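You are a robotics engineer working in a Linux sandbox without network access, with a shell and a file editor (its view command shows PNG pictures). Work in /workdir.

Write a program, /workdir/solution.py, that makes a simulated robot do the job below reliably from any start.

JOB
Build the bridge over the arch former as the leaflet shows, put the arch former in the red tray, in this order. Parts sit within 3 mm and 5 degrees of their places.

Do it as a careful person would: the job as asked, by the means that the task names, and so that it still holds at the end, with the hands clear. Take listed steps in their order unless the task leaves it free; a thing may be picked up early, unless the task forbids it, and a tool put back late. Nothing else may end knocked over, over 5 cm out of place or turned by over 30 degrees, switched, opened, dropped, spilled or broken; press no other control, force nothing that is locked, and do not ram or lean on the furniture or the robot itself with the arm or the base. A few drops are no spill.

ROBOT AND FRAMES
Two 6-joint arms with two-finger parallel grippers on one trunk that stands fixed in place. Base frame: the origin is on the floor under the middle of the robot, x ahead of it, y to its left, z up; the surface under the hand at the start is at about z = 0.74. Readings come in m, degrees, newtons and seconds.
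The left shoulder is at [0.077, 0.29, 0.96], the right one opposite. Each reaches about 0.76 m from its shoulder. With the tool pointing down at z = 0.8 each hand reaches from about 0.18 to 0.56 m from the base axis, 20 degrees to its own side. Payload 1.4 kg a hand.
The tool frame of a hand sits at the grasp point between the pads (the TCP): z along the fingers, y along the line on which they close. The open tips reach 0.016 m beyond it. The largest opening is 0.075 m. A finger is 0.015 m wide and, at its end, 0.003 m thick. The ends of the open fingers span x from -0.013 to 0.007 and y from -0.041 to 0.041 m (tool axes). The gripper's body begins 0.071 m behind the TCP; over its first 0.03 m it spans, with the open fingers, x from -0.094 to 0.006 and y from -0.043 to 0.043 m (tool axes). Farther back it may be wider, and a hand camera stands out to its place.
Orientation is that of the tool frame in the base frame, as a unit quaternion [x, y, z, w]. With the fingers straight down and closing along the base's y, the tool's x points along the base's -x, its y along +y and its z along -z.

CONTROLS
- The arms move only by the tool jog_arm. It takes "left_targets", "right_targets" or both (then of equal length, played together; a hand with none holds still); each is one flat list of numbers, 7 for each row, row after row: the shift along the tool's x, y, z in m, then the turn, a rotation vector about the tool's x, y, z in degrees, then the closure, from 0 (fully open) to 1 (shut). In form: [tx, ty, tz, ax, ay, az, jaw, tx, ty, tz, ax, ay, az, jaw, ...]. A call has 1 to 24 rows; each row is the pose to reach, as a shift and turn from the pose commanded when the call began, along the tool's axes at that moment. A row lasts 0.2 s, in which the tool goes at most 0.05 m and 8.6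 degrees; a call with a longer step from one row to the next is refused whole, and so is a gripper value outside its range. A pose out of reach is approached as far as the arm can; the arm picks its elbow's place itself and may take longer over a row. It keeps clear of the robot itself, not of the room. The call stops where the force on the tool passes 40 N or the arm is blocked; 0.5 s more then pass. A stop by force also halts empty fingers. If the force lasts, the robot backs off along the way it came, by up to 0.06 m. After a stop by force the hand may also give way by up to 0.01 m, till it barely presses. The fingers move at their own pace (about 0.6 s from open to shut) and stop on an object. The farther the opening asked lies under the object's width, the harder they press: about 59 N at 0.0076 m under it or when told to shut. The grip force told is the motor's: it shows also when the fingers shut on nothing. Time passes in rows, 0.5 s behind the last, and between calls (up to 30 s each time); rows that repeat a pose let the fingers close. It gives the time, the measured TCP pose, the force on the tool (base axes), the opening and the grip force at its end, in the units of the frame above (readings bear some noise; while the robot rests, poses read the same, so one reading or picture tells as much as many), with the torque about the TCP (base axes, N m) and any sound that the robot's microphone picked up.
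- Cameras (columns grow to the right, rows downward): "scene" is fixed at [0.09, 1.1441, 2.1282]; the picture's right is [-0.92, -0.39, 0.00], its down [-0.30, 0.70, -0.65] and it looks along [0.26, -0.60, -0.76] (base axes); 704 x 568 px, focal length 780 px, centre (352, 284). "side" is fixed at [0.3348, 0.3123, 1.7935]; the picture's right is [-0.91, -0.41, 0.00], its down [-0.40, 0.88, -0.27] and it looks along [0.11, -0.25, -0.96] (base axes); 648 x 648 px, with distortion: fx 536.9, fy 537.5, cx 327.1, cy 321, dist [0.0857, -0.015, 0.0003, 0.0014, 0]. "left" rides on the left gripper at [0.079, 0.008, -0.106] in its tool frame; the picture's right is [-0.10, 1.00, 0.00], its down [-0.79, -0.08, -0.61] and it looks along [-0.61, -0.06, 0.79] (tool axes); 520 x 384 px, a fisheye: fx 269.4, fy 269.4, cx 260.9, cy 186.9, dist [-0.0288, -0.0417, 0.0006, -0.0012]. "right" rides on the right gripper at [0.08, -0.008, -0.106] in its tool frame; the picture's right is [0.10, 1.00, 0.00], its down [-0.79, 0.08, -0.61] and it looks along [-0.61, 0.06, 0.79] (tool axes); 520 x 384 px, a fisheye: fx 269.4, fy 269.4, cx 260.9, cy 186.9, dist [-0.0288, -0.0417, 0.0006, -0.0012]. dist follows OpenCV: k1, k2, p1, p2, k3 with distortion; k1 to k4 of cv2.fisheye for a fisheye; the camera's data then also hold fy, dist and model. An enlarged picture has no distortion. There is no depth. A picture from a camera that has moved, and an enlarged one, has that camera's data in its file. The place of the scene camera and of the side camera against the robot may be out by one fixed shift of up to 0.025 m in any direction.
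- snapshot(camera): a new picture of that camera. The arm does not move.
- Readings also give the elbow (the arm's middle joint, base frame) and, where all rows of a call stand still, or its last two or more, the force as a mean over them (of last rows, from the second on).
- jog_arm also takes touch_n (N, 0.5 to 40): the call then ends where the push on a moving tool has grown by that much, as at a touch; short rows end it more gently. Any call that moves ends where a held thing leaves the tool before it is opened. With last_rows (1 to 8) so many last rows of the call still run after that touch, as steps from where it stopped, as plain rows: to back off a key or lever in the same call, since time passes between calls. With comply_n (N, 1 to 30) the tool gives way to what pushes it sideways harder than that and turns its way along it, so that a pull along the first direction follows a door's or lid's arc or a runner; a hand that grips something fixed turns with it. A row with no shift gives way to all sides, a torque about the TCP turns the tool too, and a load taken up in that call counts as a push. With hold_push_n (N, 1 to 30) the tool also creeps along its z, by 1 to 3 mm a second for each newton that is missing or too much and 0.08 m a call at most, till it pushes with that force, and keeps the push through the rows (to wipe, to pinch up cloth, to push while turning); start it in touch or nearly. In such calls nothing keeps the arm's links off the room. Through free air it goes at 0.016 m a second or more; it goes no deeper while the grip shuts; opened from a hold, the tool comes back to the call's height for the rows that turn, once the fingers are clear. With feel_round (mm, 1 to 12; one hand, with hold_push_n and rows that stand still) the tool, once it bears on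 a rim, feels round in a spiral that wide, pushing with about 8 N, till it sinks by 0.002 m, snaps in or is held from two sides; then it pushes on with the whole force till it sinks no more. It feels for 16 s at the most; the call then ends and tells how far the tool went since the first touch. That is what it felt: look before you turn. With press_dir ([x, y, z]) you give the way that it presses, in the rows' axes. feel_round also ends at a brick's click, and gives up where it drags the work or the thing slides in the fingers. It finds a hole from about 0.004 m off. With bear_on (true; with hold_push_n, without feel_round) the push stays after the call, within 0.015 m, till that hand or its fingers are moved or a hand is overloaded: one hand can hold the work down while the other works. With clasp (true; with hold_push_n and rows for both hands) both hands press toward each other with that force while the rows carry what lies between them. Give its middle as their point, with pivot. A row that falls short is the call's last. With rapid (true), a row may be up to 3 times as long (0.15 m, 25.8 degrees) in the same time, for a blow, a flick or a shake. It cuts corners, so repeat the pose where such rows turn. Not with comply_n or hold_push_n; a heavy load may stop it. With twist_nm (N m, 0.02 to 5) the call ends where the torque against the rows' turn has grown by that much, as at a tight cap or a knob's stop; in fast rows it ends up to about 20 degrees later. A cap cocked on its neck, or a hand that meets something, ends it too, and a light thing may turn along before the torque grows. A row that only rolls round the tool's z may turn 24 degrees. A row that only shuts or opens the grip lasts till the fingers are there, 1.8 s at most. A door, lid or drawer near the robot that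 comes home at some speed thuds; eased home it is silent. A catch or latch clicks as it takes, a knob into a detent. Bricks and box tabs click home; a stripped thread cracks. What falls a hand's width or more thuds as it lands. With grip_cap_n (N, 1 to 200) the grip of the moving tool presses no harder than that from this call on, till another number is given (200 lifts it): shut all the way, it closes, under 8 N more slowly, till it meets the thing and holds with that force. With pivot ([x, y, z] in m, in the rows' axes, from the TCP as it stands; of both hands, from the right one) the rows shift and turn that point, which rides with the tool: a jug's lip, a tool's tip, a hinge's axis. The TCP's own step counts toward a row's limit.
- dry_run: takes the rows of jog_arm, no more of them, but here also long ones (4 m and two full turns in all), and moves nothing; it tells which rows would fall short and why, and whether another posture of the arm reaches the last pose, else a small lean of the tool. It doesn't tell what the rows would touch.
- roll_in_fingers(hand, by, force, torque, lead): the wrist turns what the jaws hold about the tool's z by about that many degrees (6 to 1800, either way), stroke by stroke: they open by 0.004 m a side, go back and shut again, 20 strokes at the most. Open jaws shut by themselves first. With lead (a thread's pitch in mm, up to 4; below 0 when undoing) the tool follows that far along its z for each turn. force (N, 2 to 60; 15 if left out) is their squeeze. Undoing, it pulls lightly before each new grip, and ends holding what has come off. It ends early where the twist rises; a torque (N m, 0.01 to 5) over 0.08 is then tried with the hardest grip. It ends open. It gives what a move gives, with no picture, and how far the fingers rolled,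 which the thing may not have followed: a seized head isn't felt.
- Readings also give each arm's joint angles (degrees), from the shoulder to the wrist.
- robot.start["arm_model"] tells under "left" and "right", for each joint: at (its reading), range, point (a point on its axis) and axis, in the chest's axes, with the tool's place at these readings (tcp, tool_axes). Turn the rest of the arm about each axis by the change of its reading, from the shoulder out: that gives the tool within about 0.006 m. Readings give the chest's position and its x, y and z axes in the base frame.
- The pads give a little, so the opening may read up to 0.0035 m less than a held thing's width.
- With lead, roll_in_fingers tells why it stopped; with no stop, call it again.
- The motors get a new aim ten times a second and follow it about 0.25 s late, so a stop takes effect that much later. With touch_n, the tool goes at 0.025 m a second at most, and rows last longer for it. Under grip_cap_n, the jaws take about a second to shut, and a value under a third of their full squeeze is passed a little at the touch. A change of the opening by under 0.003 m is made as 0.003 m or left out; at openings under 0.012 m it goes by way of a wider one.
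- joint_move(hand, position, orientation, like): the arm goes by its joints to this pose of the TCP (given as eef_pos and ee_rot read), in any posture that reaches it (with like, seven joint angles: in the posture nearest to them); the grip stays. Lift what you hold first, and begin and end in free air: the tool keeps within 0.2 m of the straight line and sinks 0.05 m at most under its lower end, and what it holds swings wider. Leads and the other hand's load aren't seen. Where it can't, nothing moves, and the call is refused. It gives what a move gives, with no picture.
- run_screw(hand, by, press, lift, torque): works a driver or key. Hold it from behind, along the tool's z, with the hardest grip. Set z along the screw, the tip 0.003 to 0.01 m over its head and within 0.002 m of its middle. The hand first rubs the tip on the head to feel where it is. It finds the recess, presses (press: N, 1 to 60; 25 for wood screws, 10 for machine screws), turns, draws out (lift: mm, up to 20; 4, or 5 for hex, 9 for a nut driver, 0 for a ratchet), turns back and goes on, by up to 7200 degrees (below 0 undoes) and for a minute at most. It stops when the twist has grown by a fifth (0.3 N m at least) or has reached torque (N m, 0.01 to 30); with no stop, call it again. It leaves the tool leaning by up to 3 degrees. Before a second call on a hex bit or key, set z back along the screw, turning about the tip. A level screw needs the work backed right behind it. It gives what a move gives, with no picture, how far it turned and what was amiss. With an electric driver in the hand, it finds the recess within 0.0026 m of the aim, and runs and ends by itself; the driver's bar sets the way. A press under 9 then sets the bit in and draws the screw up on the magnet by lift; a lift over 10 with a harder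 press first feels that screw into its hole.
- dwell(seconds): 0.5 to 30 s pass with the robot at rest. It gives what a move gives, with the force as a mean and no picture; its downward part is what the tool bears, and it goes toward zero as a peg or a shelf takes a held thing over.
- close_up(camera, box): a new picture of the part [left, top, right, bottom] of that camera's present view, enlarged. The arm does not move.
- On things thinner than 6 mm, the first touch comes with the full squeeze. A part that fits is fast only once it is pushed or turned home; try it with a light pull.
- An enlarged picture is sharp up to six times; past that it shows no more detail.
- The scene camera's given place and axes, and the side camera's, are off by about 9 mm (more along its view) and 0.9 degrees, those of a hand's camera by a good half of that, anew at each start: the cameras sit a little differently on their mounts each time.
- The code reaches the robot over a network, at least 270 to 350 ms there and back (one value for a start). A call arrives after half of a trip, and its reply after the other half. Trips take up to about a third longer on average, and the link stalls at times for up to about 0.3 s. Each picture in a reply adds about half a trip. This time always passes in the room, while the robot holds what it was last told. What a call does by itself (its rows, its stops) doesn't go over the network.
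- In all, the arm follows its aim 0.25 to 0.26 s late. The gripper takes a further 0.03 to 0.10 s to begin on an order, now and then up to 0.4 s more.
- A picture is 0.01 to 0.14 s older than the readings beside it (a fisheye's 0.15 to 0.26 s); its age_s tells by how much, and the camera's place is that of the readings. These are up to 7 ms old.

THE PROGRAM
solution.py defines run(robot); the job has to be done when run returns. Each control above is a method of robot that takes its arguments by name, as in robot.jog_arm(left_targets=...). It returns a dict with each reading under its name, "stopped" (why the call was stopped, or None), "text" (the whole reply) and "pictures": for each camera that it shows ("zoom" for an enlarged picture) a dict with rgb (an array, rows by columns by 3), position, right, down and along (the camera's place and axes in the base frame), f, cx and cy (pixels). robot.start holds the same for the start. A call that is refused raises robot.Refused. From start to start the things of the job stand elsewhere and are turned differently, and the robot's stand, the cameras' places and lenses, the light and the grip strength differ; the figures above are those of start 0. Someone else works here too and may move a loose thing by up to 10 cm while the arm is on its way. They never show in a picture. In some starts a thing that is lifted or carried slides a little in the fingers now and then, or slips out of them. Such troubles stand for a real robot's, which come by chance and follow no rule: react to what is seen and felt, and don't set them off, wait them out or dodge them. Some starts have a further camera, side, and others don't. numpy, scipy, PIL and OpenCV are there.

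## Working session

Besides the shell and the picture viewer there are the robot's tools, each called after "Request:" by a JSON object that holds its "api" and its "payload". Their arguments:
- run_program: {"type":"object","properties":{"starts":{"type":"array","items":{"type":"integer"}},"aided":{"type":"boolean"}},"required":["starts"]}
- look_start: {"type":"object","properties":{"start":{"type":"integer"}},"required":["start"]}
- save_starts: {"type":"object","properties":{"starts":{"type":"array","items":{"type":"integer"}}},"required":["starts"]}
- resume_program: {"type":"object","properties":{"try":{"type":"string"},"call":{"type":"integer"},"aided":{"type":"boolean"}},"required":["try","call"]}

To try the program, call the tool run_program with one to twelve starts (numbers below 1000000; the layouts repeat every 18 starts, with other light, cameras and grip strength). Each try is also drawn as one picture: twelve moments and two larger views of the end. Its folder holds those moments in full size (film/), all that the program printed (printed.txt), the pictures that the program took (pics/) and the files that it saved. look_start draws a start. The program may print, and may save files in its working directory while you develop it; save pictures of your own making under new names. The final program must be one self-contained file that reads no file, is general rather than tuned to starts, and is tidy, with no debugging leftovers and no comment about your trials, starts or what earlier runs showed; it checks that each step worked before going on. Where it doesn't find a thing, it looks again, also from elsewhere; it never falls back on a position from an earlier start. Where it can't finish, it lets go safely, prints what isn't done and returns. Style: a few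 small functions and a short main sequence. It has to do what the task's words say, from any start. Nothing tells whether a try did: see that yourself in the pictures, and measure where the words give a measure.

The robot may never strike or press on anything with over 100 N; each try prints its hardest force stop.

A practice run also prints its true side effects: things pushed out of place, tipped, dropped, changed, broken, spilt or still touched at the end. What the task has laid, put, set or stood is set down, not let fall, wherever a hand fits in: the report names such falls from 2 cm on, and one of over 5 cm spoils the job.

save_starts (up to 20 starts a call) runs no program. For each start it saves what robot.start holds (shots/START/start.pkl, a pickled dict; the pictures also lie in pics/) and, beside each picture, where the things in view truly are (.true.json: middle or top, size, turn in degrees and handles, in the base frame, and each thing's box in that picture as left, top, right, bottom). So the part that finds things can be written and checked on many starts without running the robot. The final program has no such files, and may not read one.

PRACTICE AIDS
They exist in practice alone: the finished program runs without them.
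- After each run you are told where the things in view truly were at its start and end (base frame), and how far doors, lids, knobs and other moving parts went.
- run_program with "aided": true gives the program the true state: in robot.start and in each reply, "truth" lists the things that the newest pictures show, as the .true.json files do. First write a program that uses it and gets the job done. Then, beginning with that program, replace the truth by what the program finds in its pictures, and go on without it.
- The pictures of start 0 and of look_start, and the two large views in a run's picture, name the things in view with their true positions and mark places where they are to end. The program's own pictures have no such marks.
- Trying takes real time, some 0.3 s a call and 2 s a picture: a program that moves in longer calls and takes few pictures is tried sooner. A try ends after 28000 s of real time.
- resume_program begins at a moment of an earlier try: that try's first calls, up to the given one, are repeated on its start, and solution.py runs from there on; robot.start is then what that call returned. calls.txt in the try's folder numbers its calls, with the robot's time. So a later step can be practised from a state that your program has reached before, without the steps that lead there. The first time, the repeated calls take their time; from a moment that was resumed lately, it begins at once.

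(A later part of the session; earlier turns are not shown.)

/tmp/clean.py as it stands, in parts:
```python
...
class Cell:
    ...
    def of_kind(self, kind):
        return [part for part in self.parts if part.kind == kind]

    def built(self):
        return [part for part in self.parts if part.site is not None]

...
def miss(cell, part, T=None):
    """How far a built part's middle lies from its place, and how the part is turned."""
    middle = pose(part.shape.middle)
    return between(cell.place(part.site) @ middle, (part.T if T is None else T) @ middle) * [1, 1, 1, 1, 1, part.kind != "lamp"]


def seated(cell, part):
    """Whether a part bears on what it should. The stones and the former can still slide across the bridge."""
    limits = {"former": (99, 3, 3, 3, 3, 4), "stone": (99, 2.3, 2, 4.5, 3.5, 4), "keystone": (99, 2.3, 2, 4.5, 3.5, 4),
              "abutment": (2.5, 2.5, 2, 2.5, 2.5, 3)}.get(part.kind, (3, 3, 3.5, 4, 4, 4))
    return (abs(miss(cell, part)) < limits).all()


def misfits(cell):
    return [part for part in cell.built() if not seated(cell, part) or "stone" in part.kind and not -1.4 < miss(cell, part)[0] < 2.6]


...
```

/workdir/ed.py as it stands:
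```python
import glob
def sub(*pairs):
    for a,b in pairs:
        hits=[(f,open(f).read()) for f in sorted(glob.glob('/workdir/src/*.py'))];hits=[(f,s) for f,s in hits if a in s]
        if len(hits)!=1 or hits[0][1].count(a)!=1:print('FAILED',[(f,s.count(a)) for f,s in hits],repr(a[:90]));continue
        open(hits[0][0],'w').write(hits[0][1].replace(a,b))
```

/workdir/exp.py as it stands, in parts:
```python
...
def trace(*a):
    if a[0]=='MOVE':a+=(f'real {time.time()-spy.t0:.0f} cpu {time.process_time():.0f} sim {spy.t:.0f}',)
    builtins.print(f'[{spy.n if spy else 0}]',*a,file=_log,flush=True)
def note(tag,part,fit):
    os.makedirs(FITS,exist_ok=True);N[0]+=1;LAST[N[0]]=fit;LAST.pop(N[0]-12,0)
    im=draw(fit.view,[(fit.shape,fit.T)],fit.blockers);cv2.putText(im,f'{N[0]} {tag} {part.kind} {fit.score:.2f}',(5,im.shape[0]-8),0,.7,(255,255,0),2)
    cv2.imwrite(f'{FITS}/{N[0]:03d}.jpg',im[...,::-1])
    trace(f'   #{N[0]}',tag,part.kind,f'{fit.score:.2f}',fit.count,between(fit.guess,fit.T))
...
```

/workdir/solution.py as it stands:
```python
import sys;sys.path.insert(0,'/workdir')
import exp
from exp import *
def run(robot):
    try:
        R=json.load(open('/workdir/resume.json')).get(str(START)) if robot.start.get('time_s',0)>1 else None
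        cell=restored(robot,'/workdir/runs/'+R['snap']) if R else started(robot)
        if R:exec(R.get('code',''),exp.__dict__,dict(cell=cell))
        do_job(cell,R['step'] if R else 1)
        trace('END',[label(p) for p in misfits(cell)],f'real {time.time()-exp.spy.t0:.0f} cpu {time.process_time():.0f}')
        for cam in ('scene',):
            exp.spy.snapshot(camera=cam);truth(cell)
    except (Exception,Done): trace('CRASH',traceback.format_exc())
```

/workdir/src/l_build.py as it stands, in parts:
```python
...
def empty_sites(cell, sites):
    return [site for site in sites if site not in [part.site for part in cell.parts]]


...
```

```bash
cd /workdir && python3 - <<'EOF'
from ed import sub
sub(("""            if trust > TRUST and len(cell.of_kind(kind)) < count and not seen_already and not overlaps:
                note(f"found {trust:.2f}", part, fit)
                cell.parts.append(part)
            elif not seen_already and not overlaps:
                trace("runner-up", kind, f"{trust:.2f}")
                break
""","""            if trust > TRUST and len(cell.of_kind(kind)) < count and not seen_already and not overlaps:
                note(f"found {trust:.2f}", part, fit)
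                cell.parts.append(part)
"""),
("""        wrong = [part.kind for part in misfits(cell) + empty_sites(cell, SITES[1:])]
""","""        astray = [part for part in cell.built() if not seated(cell, part) or abs(miss(cell, part)[0]) > 3]
        wrong = [part.kind for part in astray + empty_sites(cell, SITES[1:])]
"""))
EOF
python3 build.py solution.py | grep -v "UNDEFINED top\|^unused" ; sed -n 1,420p solution.py
```

```text
1715 lines; longest 141
"""Builds the toy arch bridge over its former in the leaflet's order, then draws the former out and lays it in the red tray.

Everything is measured with the hand cameras, by fitting the parts' known shapes to the edges in the pictures; the same
fits teach each arm how far it truly is from its readings. The job itself is listed in STEPS, at the end.
"""
import collections
import contextlib
import functools
import itertools

import cv2
import numpy as np
from scipy import ndimage
from scipy.spatial import ConvexHull
from scipy.spatial.transform import Rotation

MM = 0.001
DEG = np.pi / 180
X, Y, Z = np.eye(3)
TABLE_Z, PLATE_Z = 0.74, 0.756


class Trouble(Exception):
    """A step did not work out; the text says what was seen or felt."""


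# ---------------------------------------------------------------- poses: 4 x 4 matrices, single or stacked

def pose(p=(0, 0, 0), rotation=np.eye(3)):
    T = np.zeros(np.broadcast_shapes(np.shape(p)[:-1], np.shape(rotation)[:-2]) + (4, 4))
    T[..., :3, :3], T[..., :3, 3], T[..., 3, 3] = rotation, p, 1
    return T


def shift(x=0.0, y=0.0, z=0.0):
    """A shift given in mm."""
    return pose(np.stack(np.broadcast_arrays(x, y, z), -1) * MM)


def turn(axis, degrees):
    a = np.asarray(degrees, float)[..., None, None] * DEG
    K = np.array([[0, -axis[2], axis[1]], [axis[2], 0, -axis[0]], [-axis[1], axis[0], 0]])
    return pose(rotation=np.eye(3) + np.sin(a) * K + (1 - np.cos(a)) * (K @ K))


def inv(T):
    R = np.swapaxes(T[..., :3, :3], -1, -2)
    return pose(-(R @ T[..., :3, 3:])[..., 0], R)


def apply(T, points):
    return np.asarray(points) @ np.swapaxes(T[..., :3, :3], -1, -2) + (T[:3, 3] if T.ndim == 2 else T[:, None, :3, 3])


def moved(T, step):
    """T shifted by step[:3] (mm) and turned about its own origin by step[3:] (degrees), in the outer frame's axes."""
    step = np.asarray(step, float)
    spin = Rotation.from_rotvec(step[..., 3:] * DEG).as_matrix() if step.shape[-1] > 3 else np.eye(3)
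    return pose(T[..., :3, 3] + step[..., :3] * MM, spin @ T[..., :3, :3])


def pivoted(T, point, axis, degrees):
    """T turned about a point, both given in the outer frame."""
    return pose(point) @ turn(axis, degrees) @ pose(-point) @ T


def between(A, B):
    """The step that takes A to B."""
    spin = Rotation.from_matrix(B[..., :3, :3] @ np.swapaxes(A[..., :3, :3], -1, -2))
    return np.concatenate([(B[..., :3, 3] - A[..., :3, 3]) / MM, spin.as_rotvec() / DEG], -1)


def apart(A, B):
    """Distance in mm and angle in degrees between two poses."""
    step = between(A, B)
    return np.linalg.norm(step[..., :3], axis=-1), np.linalg.norm(step[..., 3:], axis=-1)


def unit(v):
    return v / np.maximum(np.linalg.norm(v, axis=-1, keepdims=True), 1e-12)


# ---------------------------------------------------------------- bodies made of convex solids

def box(x, y, z):
    return np.array(list(itertools.product(x, y, z)), float)


def prism(length, outline):
    """An outline in (y, z), drawn out along x."""
    return np.array([(x, y, z) for x in (-length / 2, length / 2) for y, z in outline], float)


def lathe(outline, x=0.0, y=0.0, sides=16):
    """An outline in (radius, z), turned about an upright axis."""
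    angles = np.arange(sides) * 2 * np.pi / sides
    return np.array([(x + r * np.cos(a), y + r * np.sin(a), z) for r, z in outline for a in angles])


class Body:
    """Convex solids as their corners and face planes; the counts tell how many belong to each solid."""

    def __init__(self, corners, planes, corner_counts, plane_counts):
        self.corners, self.planes = corners, planes
        self.corner_counts, self.plane_counts = list(corner_counts), list(plane_counts)
        self.first_corner = np.cumsum([0] + self.corner_counts[:-1])
        self.first_plane = np.cumsum([0] + self.plane_counts[:-1])

    @staticmethod
    def of(*solids):
        """From corner lists in mm."""
        planes = [np.unique(ConvexHull(solid * MM).equations.round(7), axis=0) for solid in solids]
        return Body(np.vstack(solids) * MM, np.vstack(planes), map(len, solids), map(len, planes))

    @staticmethod
    def joined(bodies):
        return Body(np.vstack([b.corners for b in bodies]), np.vstack([b.planes for b in bodies]),
                    sum((b.corner_counts for b in bodies), []), sum((b.plane_counts for b in bodies), []))

    def at(self, T):
        return Body(apply(T, self.corners), self.planes @ inv(T), self.corner_counts, self.plane_counts)

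    def solids(self):
        return np.split(self.corners, self.first_corner[1:])

    def heights(self, points):
        return points @ self.planes[:, :3].T + self.planes[:, 3]

    def gaps(self, other):
        """Clearance in mm from each of the other's solids, along the best face normal; below zero where they overlap."""
        def beyond(a, b):
            lowest = np.minimum.reduceat(a.heights(b.corners), b.first_corner, axis=0)
            return np.maximum.reduceat(lowest, a.first_plane, axis=1)
        return np.maximum(beyond(self, other), beyond(other, self).T).min(1) / MM

    def gap(self, other):
        return self.gaps(other).min()

    def hides(self, points, eye):
        """Which of the points cannot be seen from the eye."""
        a, b = self.heights(points) + 0.15 * MM, self.heights(eye) + 0.15 * MM
        with np.errstate(divide="ignore", invalid="ignore"):
            t = a / (a - b)
        enter = np.maximum.reduceat(np.where(a > b, t, 0), self.first_plane, axis=1).clip(0)
        leave = np.minimum.reduceat(np.where(a < b, t, 1), self.first_plane, axis=1).clip(None, 1)
        return (enter < leave).any(1)


class Shape:
    """A thing's solids as (colour, corners in mm), with their edges and with the lines that show on them."""

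    def __init__(self, solids, lines=()):
        self.solids, self.lines = [(colour, corners * MM) for colour, corners in solids], lines
        self.body = Body.of(*(corners for _, corners in solids))
        self.middle = (self.solids[0][1].min(0) + self.solids[0][1].max(0)) / 2
        edges = [(a * MM, b * MM, 0 * Z, 0 * Z) for a, b in lines]
        for _, corners in self.solids:
            hull = ConvexHull(corners)
            normal = hull.equations[:, :3]
            for face, side in itertools.product(range(len(normal)), range(3)):
                other = hull.neighbors[face, side]
                if other > face and normal[face] @ normal[other] < 0.9995:
                    edges.append((*corners[np.delete(hull.simplices[face], side)], normal[face], normal[other]))
        self.start, self.end, self.left, self.right = map(np.array, zip(*edges))
        self.smooth = (self.left * self.right).sum(1) > 0.9


# ---------------------------------------------------------------- the kit, in mm: x across the bridge, y along it, z up

def peg(x, y, z, height):
    return "tan", lathe([(3, z), (3, z + height - 3), (1.5, z + height)], x, y)


def loop(points):
    return list(zip(points, np.roll(points, 1, axis=0)))


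def rectangle(x, y, z):
    return box(x, y, [z])[[0, 1, 3, 2]]


FACETS = np.linspace(-62.7, 62.7, 8) * DEG
WEDGE = prism(44, [(-11.25, 0), (11.25, 0), (15.65, 25.8), (-15.65, 25.8)])
SHAPES = {
    "plate": Shape([("green", box((-95, 45), (-150, 150), (-16, 0))), ("tan", box((21.5, 28.3), (-40, 40), (0, 5)))],
                   [line for s in (1, -1) for line in loop(rectangle((-22.45, 22.45), (66.2 * s, 132.55 * s), 0))]
                   + [box((-95, 43), [64 * s], [0]) for s in (1, -1)]),
    "former": Shape([("orange", prism(40, [(-65.7, 0), (65.7, 0), *zip(74 * np.sin(FACETS), 74 * np.cos(FACETS) - 12.6)])),
                     ("orange", box((-85, -20), (-11, 11), (1, 25)))]),
    "abutment": Shape([("grey", prism(44, [(-32.7, 0), (32.7, 0), (32.7, 39.2), (-9.2, 39.2), (-32.7, 27.3)])),
                       peg(11, 17.85, 39.2, 8.3), peg(-11, 17.85, 39.2, 8.3)]),
    "stone": Shape([("tan", WEDGE)]),
    "keystone": Shape([("red", WEDGE)]),
    "pier": Shape([("tan", box((-22, 22), (-12.9, 12.9), (0, 55.6))), peg(0, 0, 55.6, 9)]),
    "deck": Shape([("slate", box((-25.3, 25.3), (-140, 140), (0, 8.7))), peg(0, 0, 8.7, 9.8)]
                  + [("tan", box((21 * s, 25.3 * s), (-140, 140), (8.7, 17))) for s in (1, -1)],
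                  [line for s in (1, -1) for line in loop(lathe([(3.5, 8.7)], 0, 117.6 * s, 12))]),
    "lamp": Shape([("bottle", lathe([(9.15, 0), (9.15, 11.8), (2.7, 16.5)])), ("bottle", lathe([(2.7, 16.5), (2.7, 40.7)])),
                   ("", lathe([(2.7, 40.7), (7.1, 44.5), (7.1, 55.6), (0, 61.6)]))]),
    "tray": Shape([("red", box((-95, 95), (-80, 80), (0, 4)))]
                  + [("red", box((-95, 95), (76 * s, 80 * s), (0, 25))) for s in (1, -1)]
                  + [("red", box((91 * s, 95 * s), (-80, 80), (0, 25))) for s in (1, -1)]),
}
TABLE = Body.of(box((100, 1300), (-1000, 1000), (640, TABLE_Z / MM)))
LEAFLET = Body.of(box((180, 400), (-230, 230), (-16, 300)))


# ---------------------------------------------------------------- the hand, in the tool frame

def finger_solids(side, width):
    def section(z, back, thickness):
        inner = width / 2 - 0.14 + (16 - z) * 0.034
        return box((back, 6), (side * inner, side * (inner + thickness)), [z])
    sections = [section(16, -6.8, 3.2), section(-8, -26.6, 5.5), section(-28, -43.1, 13.7),
                np.vstack([section(-48, -90, 21), section(-66, -92, 23)])]
    return [np.vstack(pair) for pair in zip(sections, sections[1:])]


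FINGERS = {side: Body.of(*finger_solids(side, 0)) for side in (1, -1)}
PALM = Body.of(box((-94, 8), (-50, 50), (-87, -56)), box((-94, -14), (-30, 30), (-102, -87)),
               box((-74, -14), (-30, 30), (-198, -102)))
CAMERA = Body.of(box((-14, 80), (-14, 14), (-124, -106)),
                 apply(turn(Y, -37.6), box((-15, 15), (-24, 24), (-15, 15))) + [86.5, 0, -115.5])
WRIST = Body.of(box((-35, 97), (-35, 35), (-32, 110)))


def fingers(widths):
    return [FINGERS[side].at(shift(y=side * width / 2)) for side in (1, -1) for width in np.ravel(widths)]


def finger_outline(width):
    """The lines that bound the fingers in the hand camera's picture."""
    lines = []
    for side in (1, -1):
        tip, middle = finger_solids(side, width)[:2]
        path = [middle[7], tip[7], tip[3], tip[2], tip[0], middle[4]]
        lines += zip(path, path[1:])
    return Shape([("", box((-94, -74), (-15, 15), (-102, -87)))], lines)


# ---------------------------------------------------------------- pictures

class View:
    """A pinhole picture, taken from the camera pose T."""

    def __init__(self, picture, T):
        self.image = picture["rgb"].astype(np.float32)
        self.f, self.centre, self.T = picture["f"], np.array([picture["cx"], picture["cy"]]), T
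        self.size = np.array(self.image.shape[1::-1])

    def project(self, points):
        """Pixels and depths."""
        c = apply(inv(self.T), points)
        depth = np.maximum(c[..., 2:], MM)
        return c[..., :2] / depth * self.f + self.centre, depth[..., 0]


def edge_points(shape, T, view, blockers, spacing=5):
    """Points along the visible edges of a shape: their pixels, the pixels' normals, and how a step of T moves them."""
    eye = view.T[:3, 3]
    sight = apply(inv(T), eye) - shape.start
    left, right = (sight * shape.left).sum(1) >= 0, (sight * shape.right).sum(1) >= 0
    edges = np.flatnonzero(np.where(shape.smooth, left ^ right, left | right))
    span = shape.end - shape.start
    reach = np.maximum(np.linalg.norm(sight - span / 2, axis=1), 0.08)
    count = np.maximum(np.linalg.norm(span, axis=1) / reach * view.f / spacing, 1).astype(int)[edges]
    edge = np.repeat(edges, count)
    local = shape.start[edge] + span[edge] * np.concatenate([(np.arange(n) + 0.5) / n for n in count])[:, None]
    points = apply(T, local)
    pixels, depth = view.project(points)
    keep = np.flatnonzero((pixels > 4).all(1) & (pixels < view.size - 5).all(1) & (depth > 0.03))
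    keep = keep[~Body.joined([shape.body.at(T), *blockers]).hides(points[keep], eye)]
    edge, points, pixels, depth = edge[keep], points[keep], pixels[keep], depth[keep]

    across = unit(np.cross(span[edge] @ T[:3, :3].T, points - eye))
    flat = across @ view.T[:3, :2]
    gain = view.f / depth / np.maximum(np.linalg.norm(flat, axis=1), 0.1)
    slopes = np.hstack([across * MM, np.cross(points - T[:3, 3], across) * DEG]) * gain[:, None]
    return pixels, unit(flat), slopes


def edge_strengths(view, pixels, normals, reach):
    """How clearly an edge shows at each whole-pixel offset along the normals."""
    offsets = np.arange(-reach - 2, reach + 3)
    tangents = normals[:, ::-1] * [1, -1]
    grid = (pixels[:, None, None] + normals[:, None, None] * offsets[:, None, None]
            + tangents[:, None, None] * np.linspace(-3, 3, 5)[:, None]).astype(np.float32)
    profile = cv2.remap(view.image, grid.reshape(len(pixels), -1, 2), None, cv2.INTER_LINEAR, borderMode=cv2.BORDER_REPLICATE)
    profile = profile.reshape(len(pixels), len(offsets), 5, 3).mean(2)
    return np.linalg.norm(ndimage.gaussian_filter1d(profile, 1.1, axis=1, order=1), axis=2)[:, 2:-2]


def crests(strength):
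    """Weights from 0 to 1 at the maxima of the edge strengths, and the maxima's exact offsets."""
    a, b, c = strength[:, :-2], strength[:, 1:-1], strength[:, 2:]
    offsets = np.arange(b.shape[1]) - b.shape[1] // 2 + np.clip(0.5 * (a - c) / np.minimum(a - 2 * b + c, -1e-6), -1, 1)
    return ((b >= a) & (b > c)) * b * b / (b * b + 9), offsets


class Fit:
    """Where a shape's edges lie best on those of a picture, from a guess that is good to `spread` (mm, degrees) along the axes."""

    ALIKE = 8                    # about so many neighbouring points err alike, and so count as one

    def __init__(self, shape, guess, view, spread, blockers=(), axes=np.eye(3)):
        self.shape, self.guess, self.view, self.blockers = shape, guess, view, blockers
        self.spread = np.kron(np.eye(2), axes) * np.repeat(spread, 6 // len(spread))
        self.T, self.score, self.information, self.count = guess, 0.0, np.zeros((6, 6)), 0
        for reach, trials in ((None, 40), (8, 8), (4, 1), (4, 1)):
            if not self.improve(reach, trials):
                break

    def improve(self, reach, trials):
        pixels, normals, slopes = edge_points(self.shape, self.T, self.view, self.blockers)
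        self.count = len(pixels)
        if self.count < 15:
            self.score = 0.0
            return False
        play = np.linalg.norm(slopes @ self.spread, axis=1).mean()
        reach = reach or int(np.clip(2.5 * play, 6, 60))
        weights, offsets = crests(edge_strengths(self.view, pixels, normals, reach))
        best = np.argsort(-weights, axis=1)[:, :max(2, reach // 4)]
        weights, offsets = np.take_along_axis(weights, best, 1), np.take_along_axis(offsets, best, 1)
        prior, drift = np.linalg.inv(self.spread @ self.spread.T), between(self.guess, self.T)

        def support(steps, blur):
            misses = offsets - (steps @ slopes.T)[..., None]
            near = weights / (1 + (misses / blur) ** 2) ** 2
            return near, 0.5 * near.max(-1).sum(-1) - 0.5 * ((steps + drift) @ prior * (steps + drift)).sum(-1)

        steps = np.random.default_rng(0).normal(size=(10 * trials, 6)) @ self.spread.T * min(1, 0.4 * reach / play)
        steps[0] = 0
        if trials > 1:
            steps = steps[np.r_[0, np.argsort(-support(steps, reach / 4)[1])[:trials // 3]]]
        steps = steps[:trials]
        for blur in np.geomspace(reach / 3, 1.2, 7):
            near = support(steps, blur)[0]
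            share = near.max(-1) / blur ** 2 / (self.ALIKE if trials == 1 else 1)
            goal = (near ** 2 * offsets).sum(-1) / np.maximum((near ** 2).sum(-1), 1e-12)
            information = np.einsum("tn,ni,nj->tij", share, slopes, slopes, optimize=True)
            steps = np.linalg.solve(information + prior, ((share * goal) @ slopes - prior @ drift)[..., None])[..., 0]
        near, merit = support(steps, 1.5)
        winner = merit.argmax()
        self.T, self.information = moved(self.T, steps[winner]), information[winner]
        self.score = float(near[winner].max(-1).mean())
        return True


def best_fit(shape, guess, view, spread, blockers=(), widenings=(1, 2.5, 5), axes=np.eye(3)):
    """Tries ever wider spreads; a wider one has to fit clearly better."""
    fits = [Fit(shape, guess, view, np.multiply(spread, factor), blockers, axes) for factor in widenings]
    return fits[np.argmax([fit.score - rank * (0.03 + 4 / (fit.count + 1)) for rank, fit in enumerate(fits)])]


# ---------------------------------------------------------------- the arms

LIMITS = np.array([[-100, 64], [-88, 118], [31, 175], [-88, 88], [2, 178], [-118, 118]])
UPPER_ARM, FOREARM, FOREARM_BEND = 264, np.hypot(245, 60), np.degrees(np.arctan2(60, 245))
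DOWN = turn(Y, 180)              # fingers down, camera towards the robot
HAND = DOWN @ shift(44, 0, 166.3)
AHEAD = np.array([0.0, 30, 97, 53, 90, 0])
OPEN = 75.0


def frames(side, q):
    """The six joints' frames and the tool's, for joint angles in degrees."""
    q = np.moveaxis(q, -1, 0)
    links = [shift(60, 300 * side, 960) @ turn(Z, -side * q[0]), shift(20) @ turn(Y, q[1]),
             shift(z=UPPER_ARM) @ turn(Y, q[2] - 90), shift(245, 0, 60) @ turn(Y, q[3] - 90),
             shift(z=-74) @ turn(X, side * (q[4] - 90)), turn(Z, side * q[5]), HAND]
    return list(itertools.accumulate(links, np.matmul))


def joint_angles(side, T):
    """The joint angles for tool poses, and how many mm these stay short of full stretch."""
    T = T @ inv(HAND)
    x, y, z = np.moveaxis(T[..., :3, 3] / MM - [60, 300 * side, 960], -1, 0)
    heading = np.arctan2(y, x) / DEG
    M = turn(Z, -heading) @ T
    pitch, roll, spin = np.arctan2(M[..., 0, 2], M[..., 2, 2]), np.arcsin(-M[..., 1, 2].clip(-1, 1)), np.arctan2(M[..., 1, 0], M[..., 1, 1])
    out, up = np.hypot(x, y) - 20 + 74 * np.sin(pitch), z + 74 * np.cos(pitch)
    stretch = np.hypot(out, up)
    bend = np.arccos(((stretch ** 2 - UPPER_ARM ** 2 - FOREARM ** 2) / (2 * UPPER_ARM * FOREARM)).clip(-1, 1))
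    shoulder = (np.arctan2(out, up) - np.arctan2(FOREARM * np.sin(bend), UPPER_ARM + FOREARM * np.cos(bend))) / DEG
    elbow = bend / DEG + FOREARM_BEND
    q = np.stack([-side * heading, shoulder, elbow, pitch / DEG + 180 - shoulder - elbow,
                  side * roll / DEG + 90, side * spin / DEG], -1)
    return q, UPPER_ARM + FOREARM - stretch


def levers(side, q):
    """The joints' places and axes, and the tool's place."""
    F = np.stack(frames(side, q), -3)
    axes = F[..., :6, :3, :3] @ np.array([-side * Z, Y, Y, Y, side * X, side * Z])[..., None]
    return F[..., :6, :3, 3], axes[..., 0], F[..., 6:, :3, 3]


def weight_torques(side, q):
    """Roughly what the arm's own weight puts on each joint, in N m."""
    at, axes, tool = levers(side, q)
    centres = np.concatenate([(at[..., 1:3, :] + at[..., 2:4, :]) / 2, at[..., 4:5, :], 0.6 * at[..., 4:5, :] + 0.4 * tool], -2)
    weights = np.array([12, 10, 8, 7]) * (np.arange(6)[:, None] <= [1, 2, 3, 5])
    return (np.cross(Z, weights @ centres - weights.sum(1)[:, None] * at) * axes).sum(-1)


def joint_step(side, q, step):
    """The change of the joint angles that, to first order, shifts the tool by a step in mm."""
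    at, axes, tool = levers(side, q)
    J = np.concatenate([np.cross(axes, tool - at), axes], -1)
    return np.linalg.solve(J @ np.swapaxes(J, -1, -2) + 1e-4 * np.eye(6), J[..., :3] @ step[..., None] * MM)[..., 0] / DEG


def picture_pose(picture):
    u, _, v = np.linalg.svd(np.array([picture["right"], picture["down"], picture["along"]]).T)
    return pose(picture["position"], u @ v)


class Arm:
    """One arm. It learns how far its tool and camera truly lie from the readings, and is steered in true poses."""
```

Request:
{"api": "run_program", "payload": {"starts": [200,203,204,205,206,209,211,212,216,217], "aided": false}}

```text
start 200: the program ran to its end; ended at 1242 s after 586 calls; force stops 0; side effects: none; picture: runs/034_start200/film.png
truly, at the start (base frame, m): abutment block middle [0.3, -0.305, 0.764], turned 152.0 degrees; abutment block middle [0.355, -0.404, 0.764], turned 169.0 degrees; arch stone middle [0.279, 0.135, 0.753], turned 176.0 degrees; arch stone middle [0.629, -0.141, 0.753], turned 4.0 degrees; arch stone middle [0.319, 0.048, 0.753], turned -82.0 degrees; arch stone middle [0.329, 0.216, 0.753], turned 72.0 degrees; arch stone middle [0.608, 0.065, 0.753], turned 80.0 degrees; arch stone middle [0.41, 0.072, 0.753], turned 2.0 degrees; keystone middle [0.485, 0.08, 0.753], turned 4.0 degrees; bridge pier middle [0.276, -0.523, 0.772], turned 144.0 degrees; bridge pier middle [0.373, -0.556, 0.772], turned 94.0 degrees; road deck middle [0.376, -0.218, 0.749], turned -76.0 degrees; model lamp post middle [0.302, -0.637, 0.77], turned -170.0 degrees; arch former middle [0.428, -0.116, 0.786], turned -113.0 degrees; red tray top [0.54, -0.535, 0.744], turned -90.0 degrees; red tray middle [0.54, -0.535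, 0.752], turned -90.0 degrees
truly, at the end (base frame, m): abutment block middle [0.53, -0.3, 0.774], turned -90.0 degrees; abutment block middle [0.53, -0.1, 0.774], turned 90.0 degrees; arch stone middle [0.53, -0.226, 0.825], turned -90.0 degrees; arch stone middle [0.531, -0.25, 0.813], turned -90.0 degrees; arch stone middle [0.53, -0.129, 0.795], turned -90.0 degrees; arch stone middle [0.531, -0.148, 0.814], turned 90.0 degrees; arch stone middle [0.53, -0.173, 0.826], turned -90.0 degrees; arch stone middle [0.53, -0.27, 0.794], turned -90.0 degrees; keystone middle [0.53, -0.199, 0.83], turned 90.0 degrees; bridge pier middle [0.529, -0.318, 0.822], turned 90.0 degrees; bridge pier middle [0.53, -0.083, 0.822], turned 90.0 degrees; road deck middle [0.529, -0.201, 0.854], turned -90.0 degrees; model lamp post middle [0.528, -0.201, 0.884], turned -104.0 degrees; arch former middle [0.528, -0.53, 0.774], turned -120.0 degrees; red tray top [0.54, -0.535, 0.744], turned -90.0 degrees; red tray middle [0.54, -0.535, 0.752], turned -90.0 degrees
The bridge stands and the former lies in the tray.

start 203: the program ran to its end; ended at 1265 s after 581 calls; force stops 0; side effects: none; picture: runs/034_start203/film.png
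truly, at the start (base frame, m): abutment block middle [0.422, -0.468, 0.764], turned 63.0 degrees; abutment block middle [0.471, -0.243, 0.764], turned 75.0 degrees; arch stone middle [0.533, 0.367, 0.753], turned -164.0 degrees; arch stone middle [0.4, 0.419, 0.753], turned -8.0 degrees; arch stone middle [0.616, 0.326, 0.753], turned 81.0 degrees; arch stone middle [0.472, 0.179, 0.753], turned 16.0 degrees; arch stone middle [0.462, 0.016, 0.753], turned -3.0 degrees; arch stone middle [0.492, 0.253, 0.753], turned -128.0 degrees; keystone middle [0.632, 0.261, 0.753], turned 64.0 degrees; bridge pier middle [0.494, -0.165, 0.772], turned -155.0 degrees; bridge pier middle [0.452, -0.382, 0.772], turned -173.0 degrees; road deck middle [0.394, -0.009, 0.749], turned -86.0 degrees; model lamp post middle [0.456, -0.089, 0.77], turned 35.0 degrees; arch former middle [0.675, -0.164, 0.784], turned -168.0 degrees; red tray top [0.64, -0.335, 0.744], turned -90.0 degrees; red tray middle [0.64, -0.335, 0.752], turned -90.0 degrees
truly, at the end (base frame, m): abutment block middle [0.63, -0.1, 0.774], turned -90.0 degrees; abutment block middle [0.63, 0.1, 0.774], turned 90.0 degrees; arch stone middle [0.63, -0.052, 0.814], turned 90.0 degrees; arch stone middle [0.63, -0.027, 0.825], turned -90.0 degrees; arch stone middle [0.631, 0.026, 0.825], turned 90.0 degrees; arch stone middle [0.631, 0.05, 0.813], turned -90.0 degrees; arch stone middle [0.631, -0.072, 0.795], turned -90.0 degrees; arch stone middle [0.629, 0.07, 0.794], turned -90.0 degrees; keystone middle [0.63, -0.001, 0.83], turned 90.0 degrees; bridge pier middle [0.63, 0.117, 0.822], turned -90.0 degrees; bridge pier middle [0.63, -0.118, 0.822], turned -90.0 degrees; road deck middle [0.629, -0.001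, 0.854], turned -90.0 degrees; model lamp post middle [0.63, -0.001, 0.884], turned 22.0 degrees; arch former middle [0.631, -0.331, 0.774], turned -120.0 degrees; red tray top [0.64, -0.335, 0.744], turned -90.0 degrees
The bridge stands and the former lies in the tray.

start 204: the program ran to its end; ended at 2627 s after 954 calls; force stops 0; side effects: none; picture: runs/034_start204/film.png
truly, at the start (base frame, m): abutment block middle [0.37, -0.19, 0.764], turned 85.0 degrees; abutment block middle [0.471, -0.2, 0.764], turned 140.0 degrees; arch stone middle [0.421, 0.291, 0.753], turned 106.0 degrees; arch stone middle [0.521, 0.45, 0.753], turned 93.0 degrees; arch stone middle [0.39, 0.219, 0.753], turned -32.0 degrees; arch stone middle [0.445, 0.526, 0.753], turned 87.0 degrees; arch stone middle [0.446, 0.382, 0.753], turned 6.0 degrees; arch stone middle [0.641, 0.311, 0.753], turned -11.0 degrees; keystone middle [0.572, 0.279, 0.753], turned -105.0 degrees; bridge pier middle [0.485, -0.097, 0.772], turned 22.0 degrees; bridge pier middle [0.699, -0.036, 0.772], turned 95.0 degrees; road deck middle [0.472, 0.09, 0.749], turned -85.0 degrees; model lamp post middle [0.43, -0.345, 0.77], turned 14.0 degrees; arch former middle [0.616, 0.145, 0.786], turned -13.0 degrees; red tray top [0.64, -0.285, 0.744], turned -90.0 degrees; red tray middle [0.64, -0.285, 0.752], turned -90.0 degrees
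truly, at the end (base frame, m): abutment block middle [0.63, 0.15, 0.774], turned 90.0 degrees; abutment block middle [0.63, -0.05, 0.774], turned -90.0 degrees; arch stone middle [0.631, 0.12, 0.795], turned -90.0 degrees; arch stone middle [0.631, -0.022, 0.795], turned -89.0 degrees; arch stone middle [0.631, 0.101, 0.813], turned 90.0 degrees; arch stone middle [0.631, 0.023, 0.825], turned -90.0 degrees; arch stone middle [0.63, -0.002, 0.814], turned -89.0 degrees; arch stone middle [0.633, 0.076, 0.825], turned -90.0 degrees; keystone middle [0.636, 0.05, 0.83], turned 90.0 degrees; bridge pier middle [0.578, 0.263, 0.772], turned 88.0 degrees; bridge pier middle [0.393, -0.092, 0.772], turned 120.0 degrees; road deck middle [0.472, 0.09, 0.749], turned -85.0 degrees; model lamp post middle [0.43, -0.345, 0.77], turned 14.0 degrees; arch former middle [0.594, 0.05, 0.786], turned -90.0 degrees; red tray top [0.64, -0.285, 0.744], turned -90.0 degrees
Not done: setting piers, deck and lamp, drawing the former out, checking the bridge, putting the former in the tray. The trouble: not found: keystone.

start 205: the program ran to its end; ended at 1261 s after 590 calls; force stops 0; side effects: none; picture: runs/034_start205/film.png
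truly, at the start (base frame, m): abutment block middle [0.419, -0.24, 0.764], turned -28.0 degrees; abutment block middle [0.442, -0.428, 0.764], turned -101.0 degrees; arch stone middle [0.472, 0.078, 0.753], turned -134.0 degrees; arch stone middle [0.56, 0.332, 0.753], turned 8.0 degrees; arch stone middle [0.476, 0.281, 0.753], turned -178.0 degrees; arch stone middle [0.398, 0.254, 0.753], turned -20.0 degrees; arch stone middle [0.395, 0.506, 0.753], turned 45.0 degrees; arch stone middle [0.501, 0.5, 0.753], turned -61.0 degrees; keystone middle [0.486, 0.354, 0.753], turned 121.0 degrees; bridge pier middle [0.476, -0.057, 0.772], turned 58.0 degrees; bridge pier middle [0.366, -0.32, 0.772], turned -164.0 degrees; road deck middle [0.396, 0.059, 0.749], turned -88.0 degrees; model lamp post middle [0.357, -0.132, 0.77], turned 30.0 degrees; arch former middle [0.689, -0.116, 0.784], turned 88.0 degrees; red tray top [0.599, -0.341, 0.744], turned 10.0 degrees; red tray middle [0.599, -0.341, 0.752], turned 10.0 degrees
truly, at the end (base frame, m): abutment block middle [0.63, -0.05, 0.774], turned -90.0 degrees; abutment block middle [0.63, 0.15, 0.774], turned 90.0 degrees; arch stone middle [0.63, -0.022, 0.796], turned 90.0 degrees; arch stone middle [0.629, 0.076, 0.825], turned -90.0 degrees; arch stone middle [0.631, 0.023, 0.825], turned 90.0 degrees; arch stone middle [0.628, -0.001, 0.813], turned 90.0 degrees; arch stone middle [0.629, 0.101, 0.813], turned 90.0 degrees; arch stone middle [0.63, 0.12, 0.795], turned -90.0 degrees; keystone middle [0.628, 0.05, 0.83], turned 90.0 degrees; bridge pier middle [0.63, 0.167, 0.822], turned 90.0 degrees; bridge pier middle [0.631, -0.067, 0.822], turned -90.0 degrees; road deck middle [0.629, 0.05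, 0.854], turned -90.0 degrees; model lamp post middle [0.63, 0.049, 0.884], turned 89.0 degrees; arch former middle [0.583, -0.347, 0.774], turned -80.0 degrees; red tray top [0.599, -0.341, 0.744], turned 10.0 degrees; red tray middle [0.599, -0.341, 0.752], turned 10.0 degrees
The bridge stands and the former lies in the tray.

start 206: the program ran to its end; ended at 1304 s after 604 calls; force stops 0; side effects: none; picture: runs/034_start206/film.png
truly, at the start (base frame, m): abutment block middle [0.444, -0.207, 0.764], turned 97.0 degrees; abutment block middle [0.366, -0.333, 0.764], turned 21.0 degrees; arch stone middle [0.478, 0.22, 0.753], turned -176.0 degrees; arch stone middle [0.419, 0.465, 0.753], turned 176.0 degrees; arch stone middle [0.366, 0.269, 0.753], turned -92.0 degrees; arch stone middle [0.543, 0.372, 0.753], turned -40.0 degrees; arch stone middle [0.364, 0.195, 0.753], turned 178.0 degrees; arch stone middle [0.578, 0.18, 0.753], turned 129.0 degrees; keystone middle [0.675, 0.043, 0.753], turned 36.0 degrees; bridge pier middle [0.45, -0.389, 0.772], turned -79.0 degrees; bridge pier middle [0.364, -0.466, 0.772], turned -116.0 degrees; road deck middle [0.375, -0.059, 0.749], turned -89.0 degrees; model lamp post middle [0.364, -0.231, 0.77], turned -93.0 degrees; arch former middle [0.564, -0.153, 0.786], turned -152.0 degrees; red tray top [0.59, -0.385, 0.744], turned -90.0 degrees; red tray middle [0.59, -0.385, 0.752], turned -90.0 degrees
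truly, at the end (base frame, m): abutment block middle [0.58, 0.05, 0.774], turned 90.0 degrees; abutment block middle [0.58, -0.15, 0.774], turned -90.0 degrees; arch stone middle [0.58, 0.002, 0.814], turned 90.0 degrees; arch stone middle [0.58, -0.1, 0.813], turned 90.0 degrees; arch stone middle [0.581, -0.12, 0.794], turned 90.0 degrees; arch stone middle [0.582, -0.076, 0.825], turned 90.0 degrees; arch stone middle [0.582, 0.022, 0.795], turned -90.0 degrees; arch stone middle [0.58, -0.023, 0.826], turned 90.0 degrees; keystone middle [0.581, -0.049, 0.83], turned 90.0 degrees; bridge pier middle [0.58, 0.068, 0.822], turned -90.0 degrees; bridge pier middle [0.58, -0.167, 0.822], turned -90.0 degrees; road deck middle [0.579, -0.049, 0.854], turned -90.0 degrees; model lamp post middle [0.578, -0.049, 0.884], turned 84.0 degrees; arch former middle [0.578, -0.393, 0.774], turned -60.0 degrees; red tray top [0.59, -0.385, 0.744], turned -90.0 degrees; red tray middle [0.59, -0.385, 0.752], turned -90.0 degrees
The bridge stands and the former lies in the tray.

start 209: the program ran to its end; ended at 1361 s after 576 calls; force stops 0; side effects: none; picture: runs/034_start209/film.png
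truly, at the start (base frame, m): abutment block middle [0.373, -0.353, 0.764], turned 7.0 degrees; abutment block middle [0.447, -0.255, 0.764], turned 81.0 degrees; arch stone middle [0.492, 0.264, 0.753], turned 73.0 degrees; arch stone middle [0.454, 0.091, 0.753], turned 166.0 degrees; arch stone middle [0.686, 0.212, 0.753], turned 18.0 degrees; arch stone middle [0.396, 0.342, 0.753], turned 172.0 degrees; arch stone middle [0.551, 0.394, 0.753], turned 90.0 degrees; arch stone middle [0.532, 0.198, 0.753], turned -46.0 degrees; keystone middle [0.44, -0.095, 0.753], turned -37.0 degrees; bridge pier middle [0.321, -0.155, 0.772], turned -175.0 degrees; bridge pier middle [0.348, -0.276, 0.772], turned -17.0 degrees; road deck middle [0.375, -0.05, 0.749], turned -90.0 degrees; model lamp post middle [0.346, -0.453, 0.77], turned -32.0 degrees; arch former middle [0.589, 0.024, 0.786], turned -15.0 degrees; red tray top [0.59, -0.385, 0.744], turned -90.0 degrees; red tray middle [0.59, -0.385, 0.752], turned -90.0 degrees
truly, at the end (base frame, m): abutment block middle [0.58, 0.05, 0.774], turned 90.0 degrees; abutment block middle [0.58, -0.15, 0.774], turned -90.0 degrees; arch stone middle [0.581, 0.001, 0.814], turned 90.0 degrees; arch stone middle [0.58, -0.12, 0.795], turned 90.0 degrees; arch stone middle [0.579, -0.023, 0.825], turned -90.0 degrees; arch stone middle [0.58, 0.021, 0.795], turned -90.0 degrees; arch stone middle [0.58, -0.076, 0.825], turned -90.0 degrees; arch stone middle [0.579, -0.101, 0.813], turned -90.0 degrees; keystone middle [0.58, -0.05, 0.829], turned 90.0 degrees; bridge pier middle [0.58, 0.067, 0.822], turned -90.0 degrees; bridge pier middle [0.58, -0.167, 0.822], turned -90.0 degrees; road deck middle [0.58, -0.05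, 0.854], turned -90.0 degrees; model lamp post middle [0.58, -0.05, 0.884], turned -8.0 degrees; arch former middle [0.577, -0.377, 0.774], turned -120.0 degrees; red tray top [0.59, -0.385, 0.744], turned -90.0 degrees; red tray middle [0.59, -0.385, 0.752], turned -90.0 degrees
The bridge stands and the former lies in the tray.

start 211: the program ran to its end; ended at 1864 s after 791 calls; force stops 0; side effects: none; picture: runs/034_start211/film.png
truly, at the start (base frame, m): abutment block middle [0.359, -0.332, 0.764], turned 64.0 degrees; abutment block middle [0.483, -0.525, 0.764], turned 16.0 degrees; arch stone middle [0.607, 0.283, 0.753], turned 128.0 degrees; arch stone middle [0.361, 0.217, 0.753], turned 73.0 degrees; arch stone middle [0.622, 0.172, 0.753], turned 87.0 degrees; arch stone middle [0.667, 0.113, 0.753], turned -31.0 degrees; arch stone middle [0.396, 0.108, 0.753], turned 128.0 degrees; arch stone middle [0.515, 0.275, 0.753], turned 172.0 degrees; keystone middle [0.379, 0.3, 0.753], turned 129.0 degrees; bridge pier middle [0.447, -0.349, 0.772], turned -170.0 degrees; bridge pier middle [0.585, -0.242, 0.772], turned 103.0 degrees; road deck middle [0.347, -0.082, 0.749], turned -90.0 degrees; model lamp post middle [0.475, -0.286, 0.77], turned -130.0 degrees; arch former middle [0.418, -0.138, 0.785], turned -112.0 degrees; red tray top [0.59, -0.385, 0.744], turned -90.0 degrees; red tray middle [0.59, -0.385, 0.752], turned -90.0 degrees
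truly, at the end (base frame, m): abutment block middle [0.58, 0.05, 0.774], turned 90.0 degrees; abutment block middle [0.58, -0.15, 0.774], turned -90.0 degrees; arch stone middle [0.581, 0.001, 0.813], turned 91.0 degrees; arch stone middle [0.579, 0.021, 0.795], turned 91.0 degrees; arch stone middle [0.581, -0.023, 0.825], turned 91.0 degrees; arch stone middle [0.581, -0.077, 0.825], turned -89.0 degrees; arch stone middle [0.58, -0.121, 0.795], turned -90.0 degrees; arch stone middle [0.581, -0.101, 0.813], turned 91.0 degrees; keystone middle [0.581, -0.05, 0.829], turned 91.0 degrees; bridge pier middle [0.58, -0.167, 0.822], turned -90.0 degrees; bridge pier middle [0.58, 0.067, 0.822], turned 91.0 degrees; road deck middle [0.58, -0.05, 0.854], turned -90.0 degrees; model lamp post middle [0.58, -0.05, 0.884], turned 177.0 degrees; arch former middle [0.579, -0.379, 0.774], turned -120.0 degrees; red tray top [0.59, -0.385, 0.744], turned -90.0 degrees; red tray middle [0.59, -0.385, 0.752], turned -90.0 degrees
The bridge stands and the former lies in the tray.

start 212: the program ran to its end; ended at 1876 s after 785 calls; force stops 0; side effects: none; picture: runs/034_start212/film.png
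truly, at the start (base frame, m): abutment block middle [0.431, -0.379, 0.764], turned -124.0 degrees; abutment block middle [0.362, -0.516, 0.764], turned -103.0 degrees; arch stone middle [0.534, 0.256, 0.753], turned -106.0 degrees; arch stone middle [0.443, 0.279, 0.753], turned 6.0 degrees; arch stone middle [0.479, 0.147, 0.753], turned -147.0 degrees; arch stone middle [0.467, 0.399, 0.753], turned 161.0 degrees; arch stone middle [0.607, 0.139, 0.753], turned 17.0 degrees; arch stone middle [0.625, 0.22, 0.753], turned -64.0 degrees; keystone middle [0.329, 0.155, 0.753], turned -106.0 degrees; bridge pier middle [0.461, -0.252, 0.772], turned 154.0 degrees; bridge pier middle [0.366, -0.298, 0.772], turned 63.0 degrees; road deck middle [0.365, -0.099, 0.749], turned -94.0 degrees; model lamp post middle [0.532, -0.222, 0.77], turned 126.0 degrees; arch former middle [0.517, 0.025, 0.786], turned -178.0 degrees; red tray top [0.59, -0.385, 0.744], turned -90.0 degrees; red tray middle [0.59, -0.385, 0.752], turned -90.0 degrees
truly, at the end (base frame, m): abutment block middle [0.58, -0.15, 0.774], turned -90.0 degrees; abutment block middle [0.58, 0.05, 0.774], turned 90.0 degrees; arch stone middle [0.58, 0.02, 0.795], turned -90.0 degrees; arch stone middle [0.58, -0.101, 0.814], turned -90.0 degrees; arch stone middle [0.58, -0.12, 0.795], turned 90.0 degrees; arch stone middle [0.581, -0.023, 0.826], turned 90.0 degrees; arch stone middle [0.58, -0.077, 0.826], turned 90.0 degrees; arch stone middle [0.581, 0.001, 0.813], turned 90.0 degrees; keystone middle [0.581, -0.05, 0.83], turned -90.0 degrees; bridge pier middle [0.58, 0.068, 0.822], turned 90.0 degrees; bridge pier middle [0.579, -0.167, 0.822], turned 90.0 degrees; road deck middle [0.579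, -0.049, 0.854], turned -90.0 degrees; model lamp post middle [0.58, -0.049, 0.884], turned 65.0 degrees; arch former middle [0.579, -0.381, 0.774], turned -120.0 degrees; red tray top [0.59, -0.385, 0.744], turned -90.0 degrees; red tray middle [0.59, -0.385, 0.752], turned -90.0 degrees
The bridge stands and the former lies in the tray.

start 216: the program ran to its end; ended at 1517 s after 678 calls; force stops 0; side effects: none; picture: runs/034_start216/film.png
truly, at the start (base frame, m): abutment block middle [0.388, -0.18, 0.764], turned 25.0 degrees; abutment block middle [0.43, -0.383, 0.764], turned -35.0 degrees; arch stone middle [0.386, 0.244, 0.753], turned -57.0 degrees; arch stone middle [0.429, 0.312, 0.753], turned -131.0 degrees; arch stone middle [0.332, 0.369, 0.753], turned -120.0 degrees; arch stone middle [0.371, 0.506, 0.753], turned -178.0 degrees; arch stone middle [0.618, 0.242, 0.753], turned 16.0 degrees; arch stone middle [0.525, 0.444, 0.753], turned 131.0 degrees; keystone middle [0.531, 0.32, 0.753], turned -64.0 degrees; bridge pier middle [0.597, -0.127, 0.772], turned 142.0 degrees; bridge pier middle [0.437, -0.256, 0.772], turned -99.0 degrees; road deck middle [0.377, 0.026, 0.749], turned 96.0 degrees; model lamp post middle [0.518, -0.144, 0.77], turned -129.0 degrees; arch former middle [0.525, 0.012, 0.786], turned 170.0 degrees; red tray top [0.59, -0.285, 0.744], turned -90.0 degrees; red tray middle [0.59, -0.285, 0.752], turned -90.0 degrees
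truly, at the end (base frame, m): abutment block middle [0.58, 0.15, 0.774], turned 90.0 degrees; abutment block middle [0.58, -0.05, 0.774], turned -90.0 degrees; arch stone middle [0.581, 0.024, 0.825], turned -90.0 degrees; arch stone middle [0.581, 0.122, 0.795], turned -90.0 degrees; arch stone middle [0.579, 0.101, 0.813], turned -90.0 degrees; arch stone middle [0.581, -0.001, 0.813], turned -90.0 degrees; arch stone middle [0.58, 0.077, 0.825], turned -90.0 degrees; arch stone middle [0.582, -0.02, 0.795], turned 90.0 degrees; keystone middle [0.581, 0.05, 0.83], turned -90.0 degrees; bridge pier middle [0.58, -0.067, 0.822], turned 90.0 degrees; bridge pier middle [0.58, 0.167, 0.822], turned -90.0 degrees; road deck middle [0.58, 0.05, 0.854], turned 90.0 degrees; model lamp post middle [0.58, 0.05, 0.884], turned -113.0 degrees; arch former middle [0.575, -0.278, 0.774], turned -121.0 degrees; red tray top [0.59, -0.285, 0.744], turned -90.0 degrees; red tray middle [0.59, -0.285, 0.752], turned -90.0 degrees
The bridge stands and the former lies in the tray.

start 217: the program ran to its end; ended at 1328 s after 588 calls; force stops 0; side effects: none; picture: runs/034_start217/film.png
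truly, at the start (base frame, m): abutment block middle [0.347, -0.221, 0.764], turned -14.0 degrees; abutment block middle [0.307, -0.306, 0.764], turned 24.0 degrees; arch stone middle [0.387, -0.024, 0.753], turned -62.0 degrees; arch stone middle [0.388, 0.077, 0.753], turned 10.0 degrees; arch stone middle [0.334, 0.392, 0.753], turned -173.0 degrees; arch stone middle [0.379, 0.325, 0.753], turned 21.0 degrees; arch stone middle [0.608, 0.218, 0.753], turned 175.0 degrees; arch stone middle [0.341, 0.238, 0.753], turned -147.0 degrees; keystone middle [0.536, 0.415, 0.753], turned 86.0 degrees; bridge pier middle [0.396, -0.142, 0.772], turned 23.0 degrees; bridge pier middle [0.46, -0.125, 0.772], turned 9.0 degrees; road deck middle [0.316, 0.033, 0.749], turned -91.0 degrees; model lamp post middle [0.417, -0.263, 0.77], turned 70.0 degrees; arch former middle [0.533, 0.114, 0.786], turned -10.0 degrees; red tray top [0.54, -0.285, 0.744], turned -90.0 degrees; red tray middle [0.54, -0.285, 0.752], turned -90.0 degrees
truly, at the end (base frame, m): abutment block middle [0.53, -0.05, 0.774], turned -90.0 degrees; abutment block middle [0.53, 0.15, 0.774], turned 90.0 degrees; arch stone middle [0.531, -0.022, 0.795], turned 90.0 degrees; arch stone middle [0.53, -0.001, 0.813], turned 90.0 degrees; arch stone middle [0.53, 0.023, 0.825], turned -90.0 degrees; arch stone middle [0.53, 0.12, 0.794], turned 90.0 degrees; arch stone middle [0.53, 0.076, 0.825], turned -90.0 degrees; arch stone middle [0.531, 0.1, 0.813], turned 90.0 degrees; keystone middle [0.53, 0.049, 0.83], turned -90.0 degrees; bridge pier middle [0.53, 0.167, 0.822], turned 90.0 degrees; bridge pier middle [0.53, -0.068, 0.822], turned -90.0 degrees; road deck middle [0.53, 0.049, 0.854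], turned 90.0 degrees; model lamp post middle [0.53, 0.049, 0.884], turned 127.0 degrees; arch former middle [0.527, -0.28, 0.774], turned -120.0 degrees; red tray top [0.54, -0.285, 0.744], turned -90.0 degrees; red tray middle [0.54, -0.285, 0.752], turned -90.0 degrees
The bridge stands and the former lies in the tray.
```

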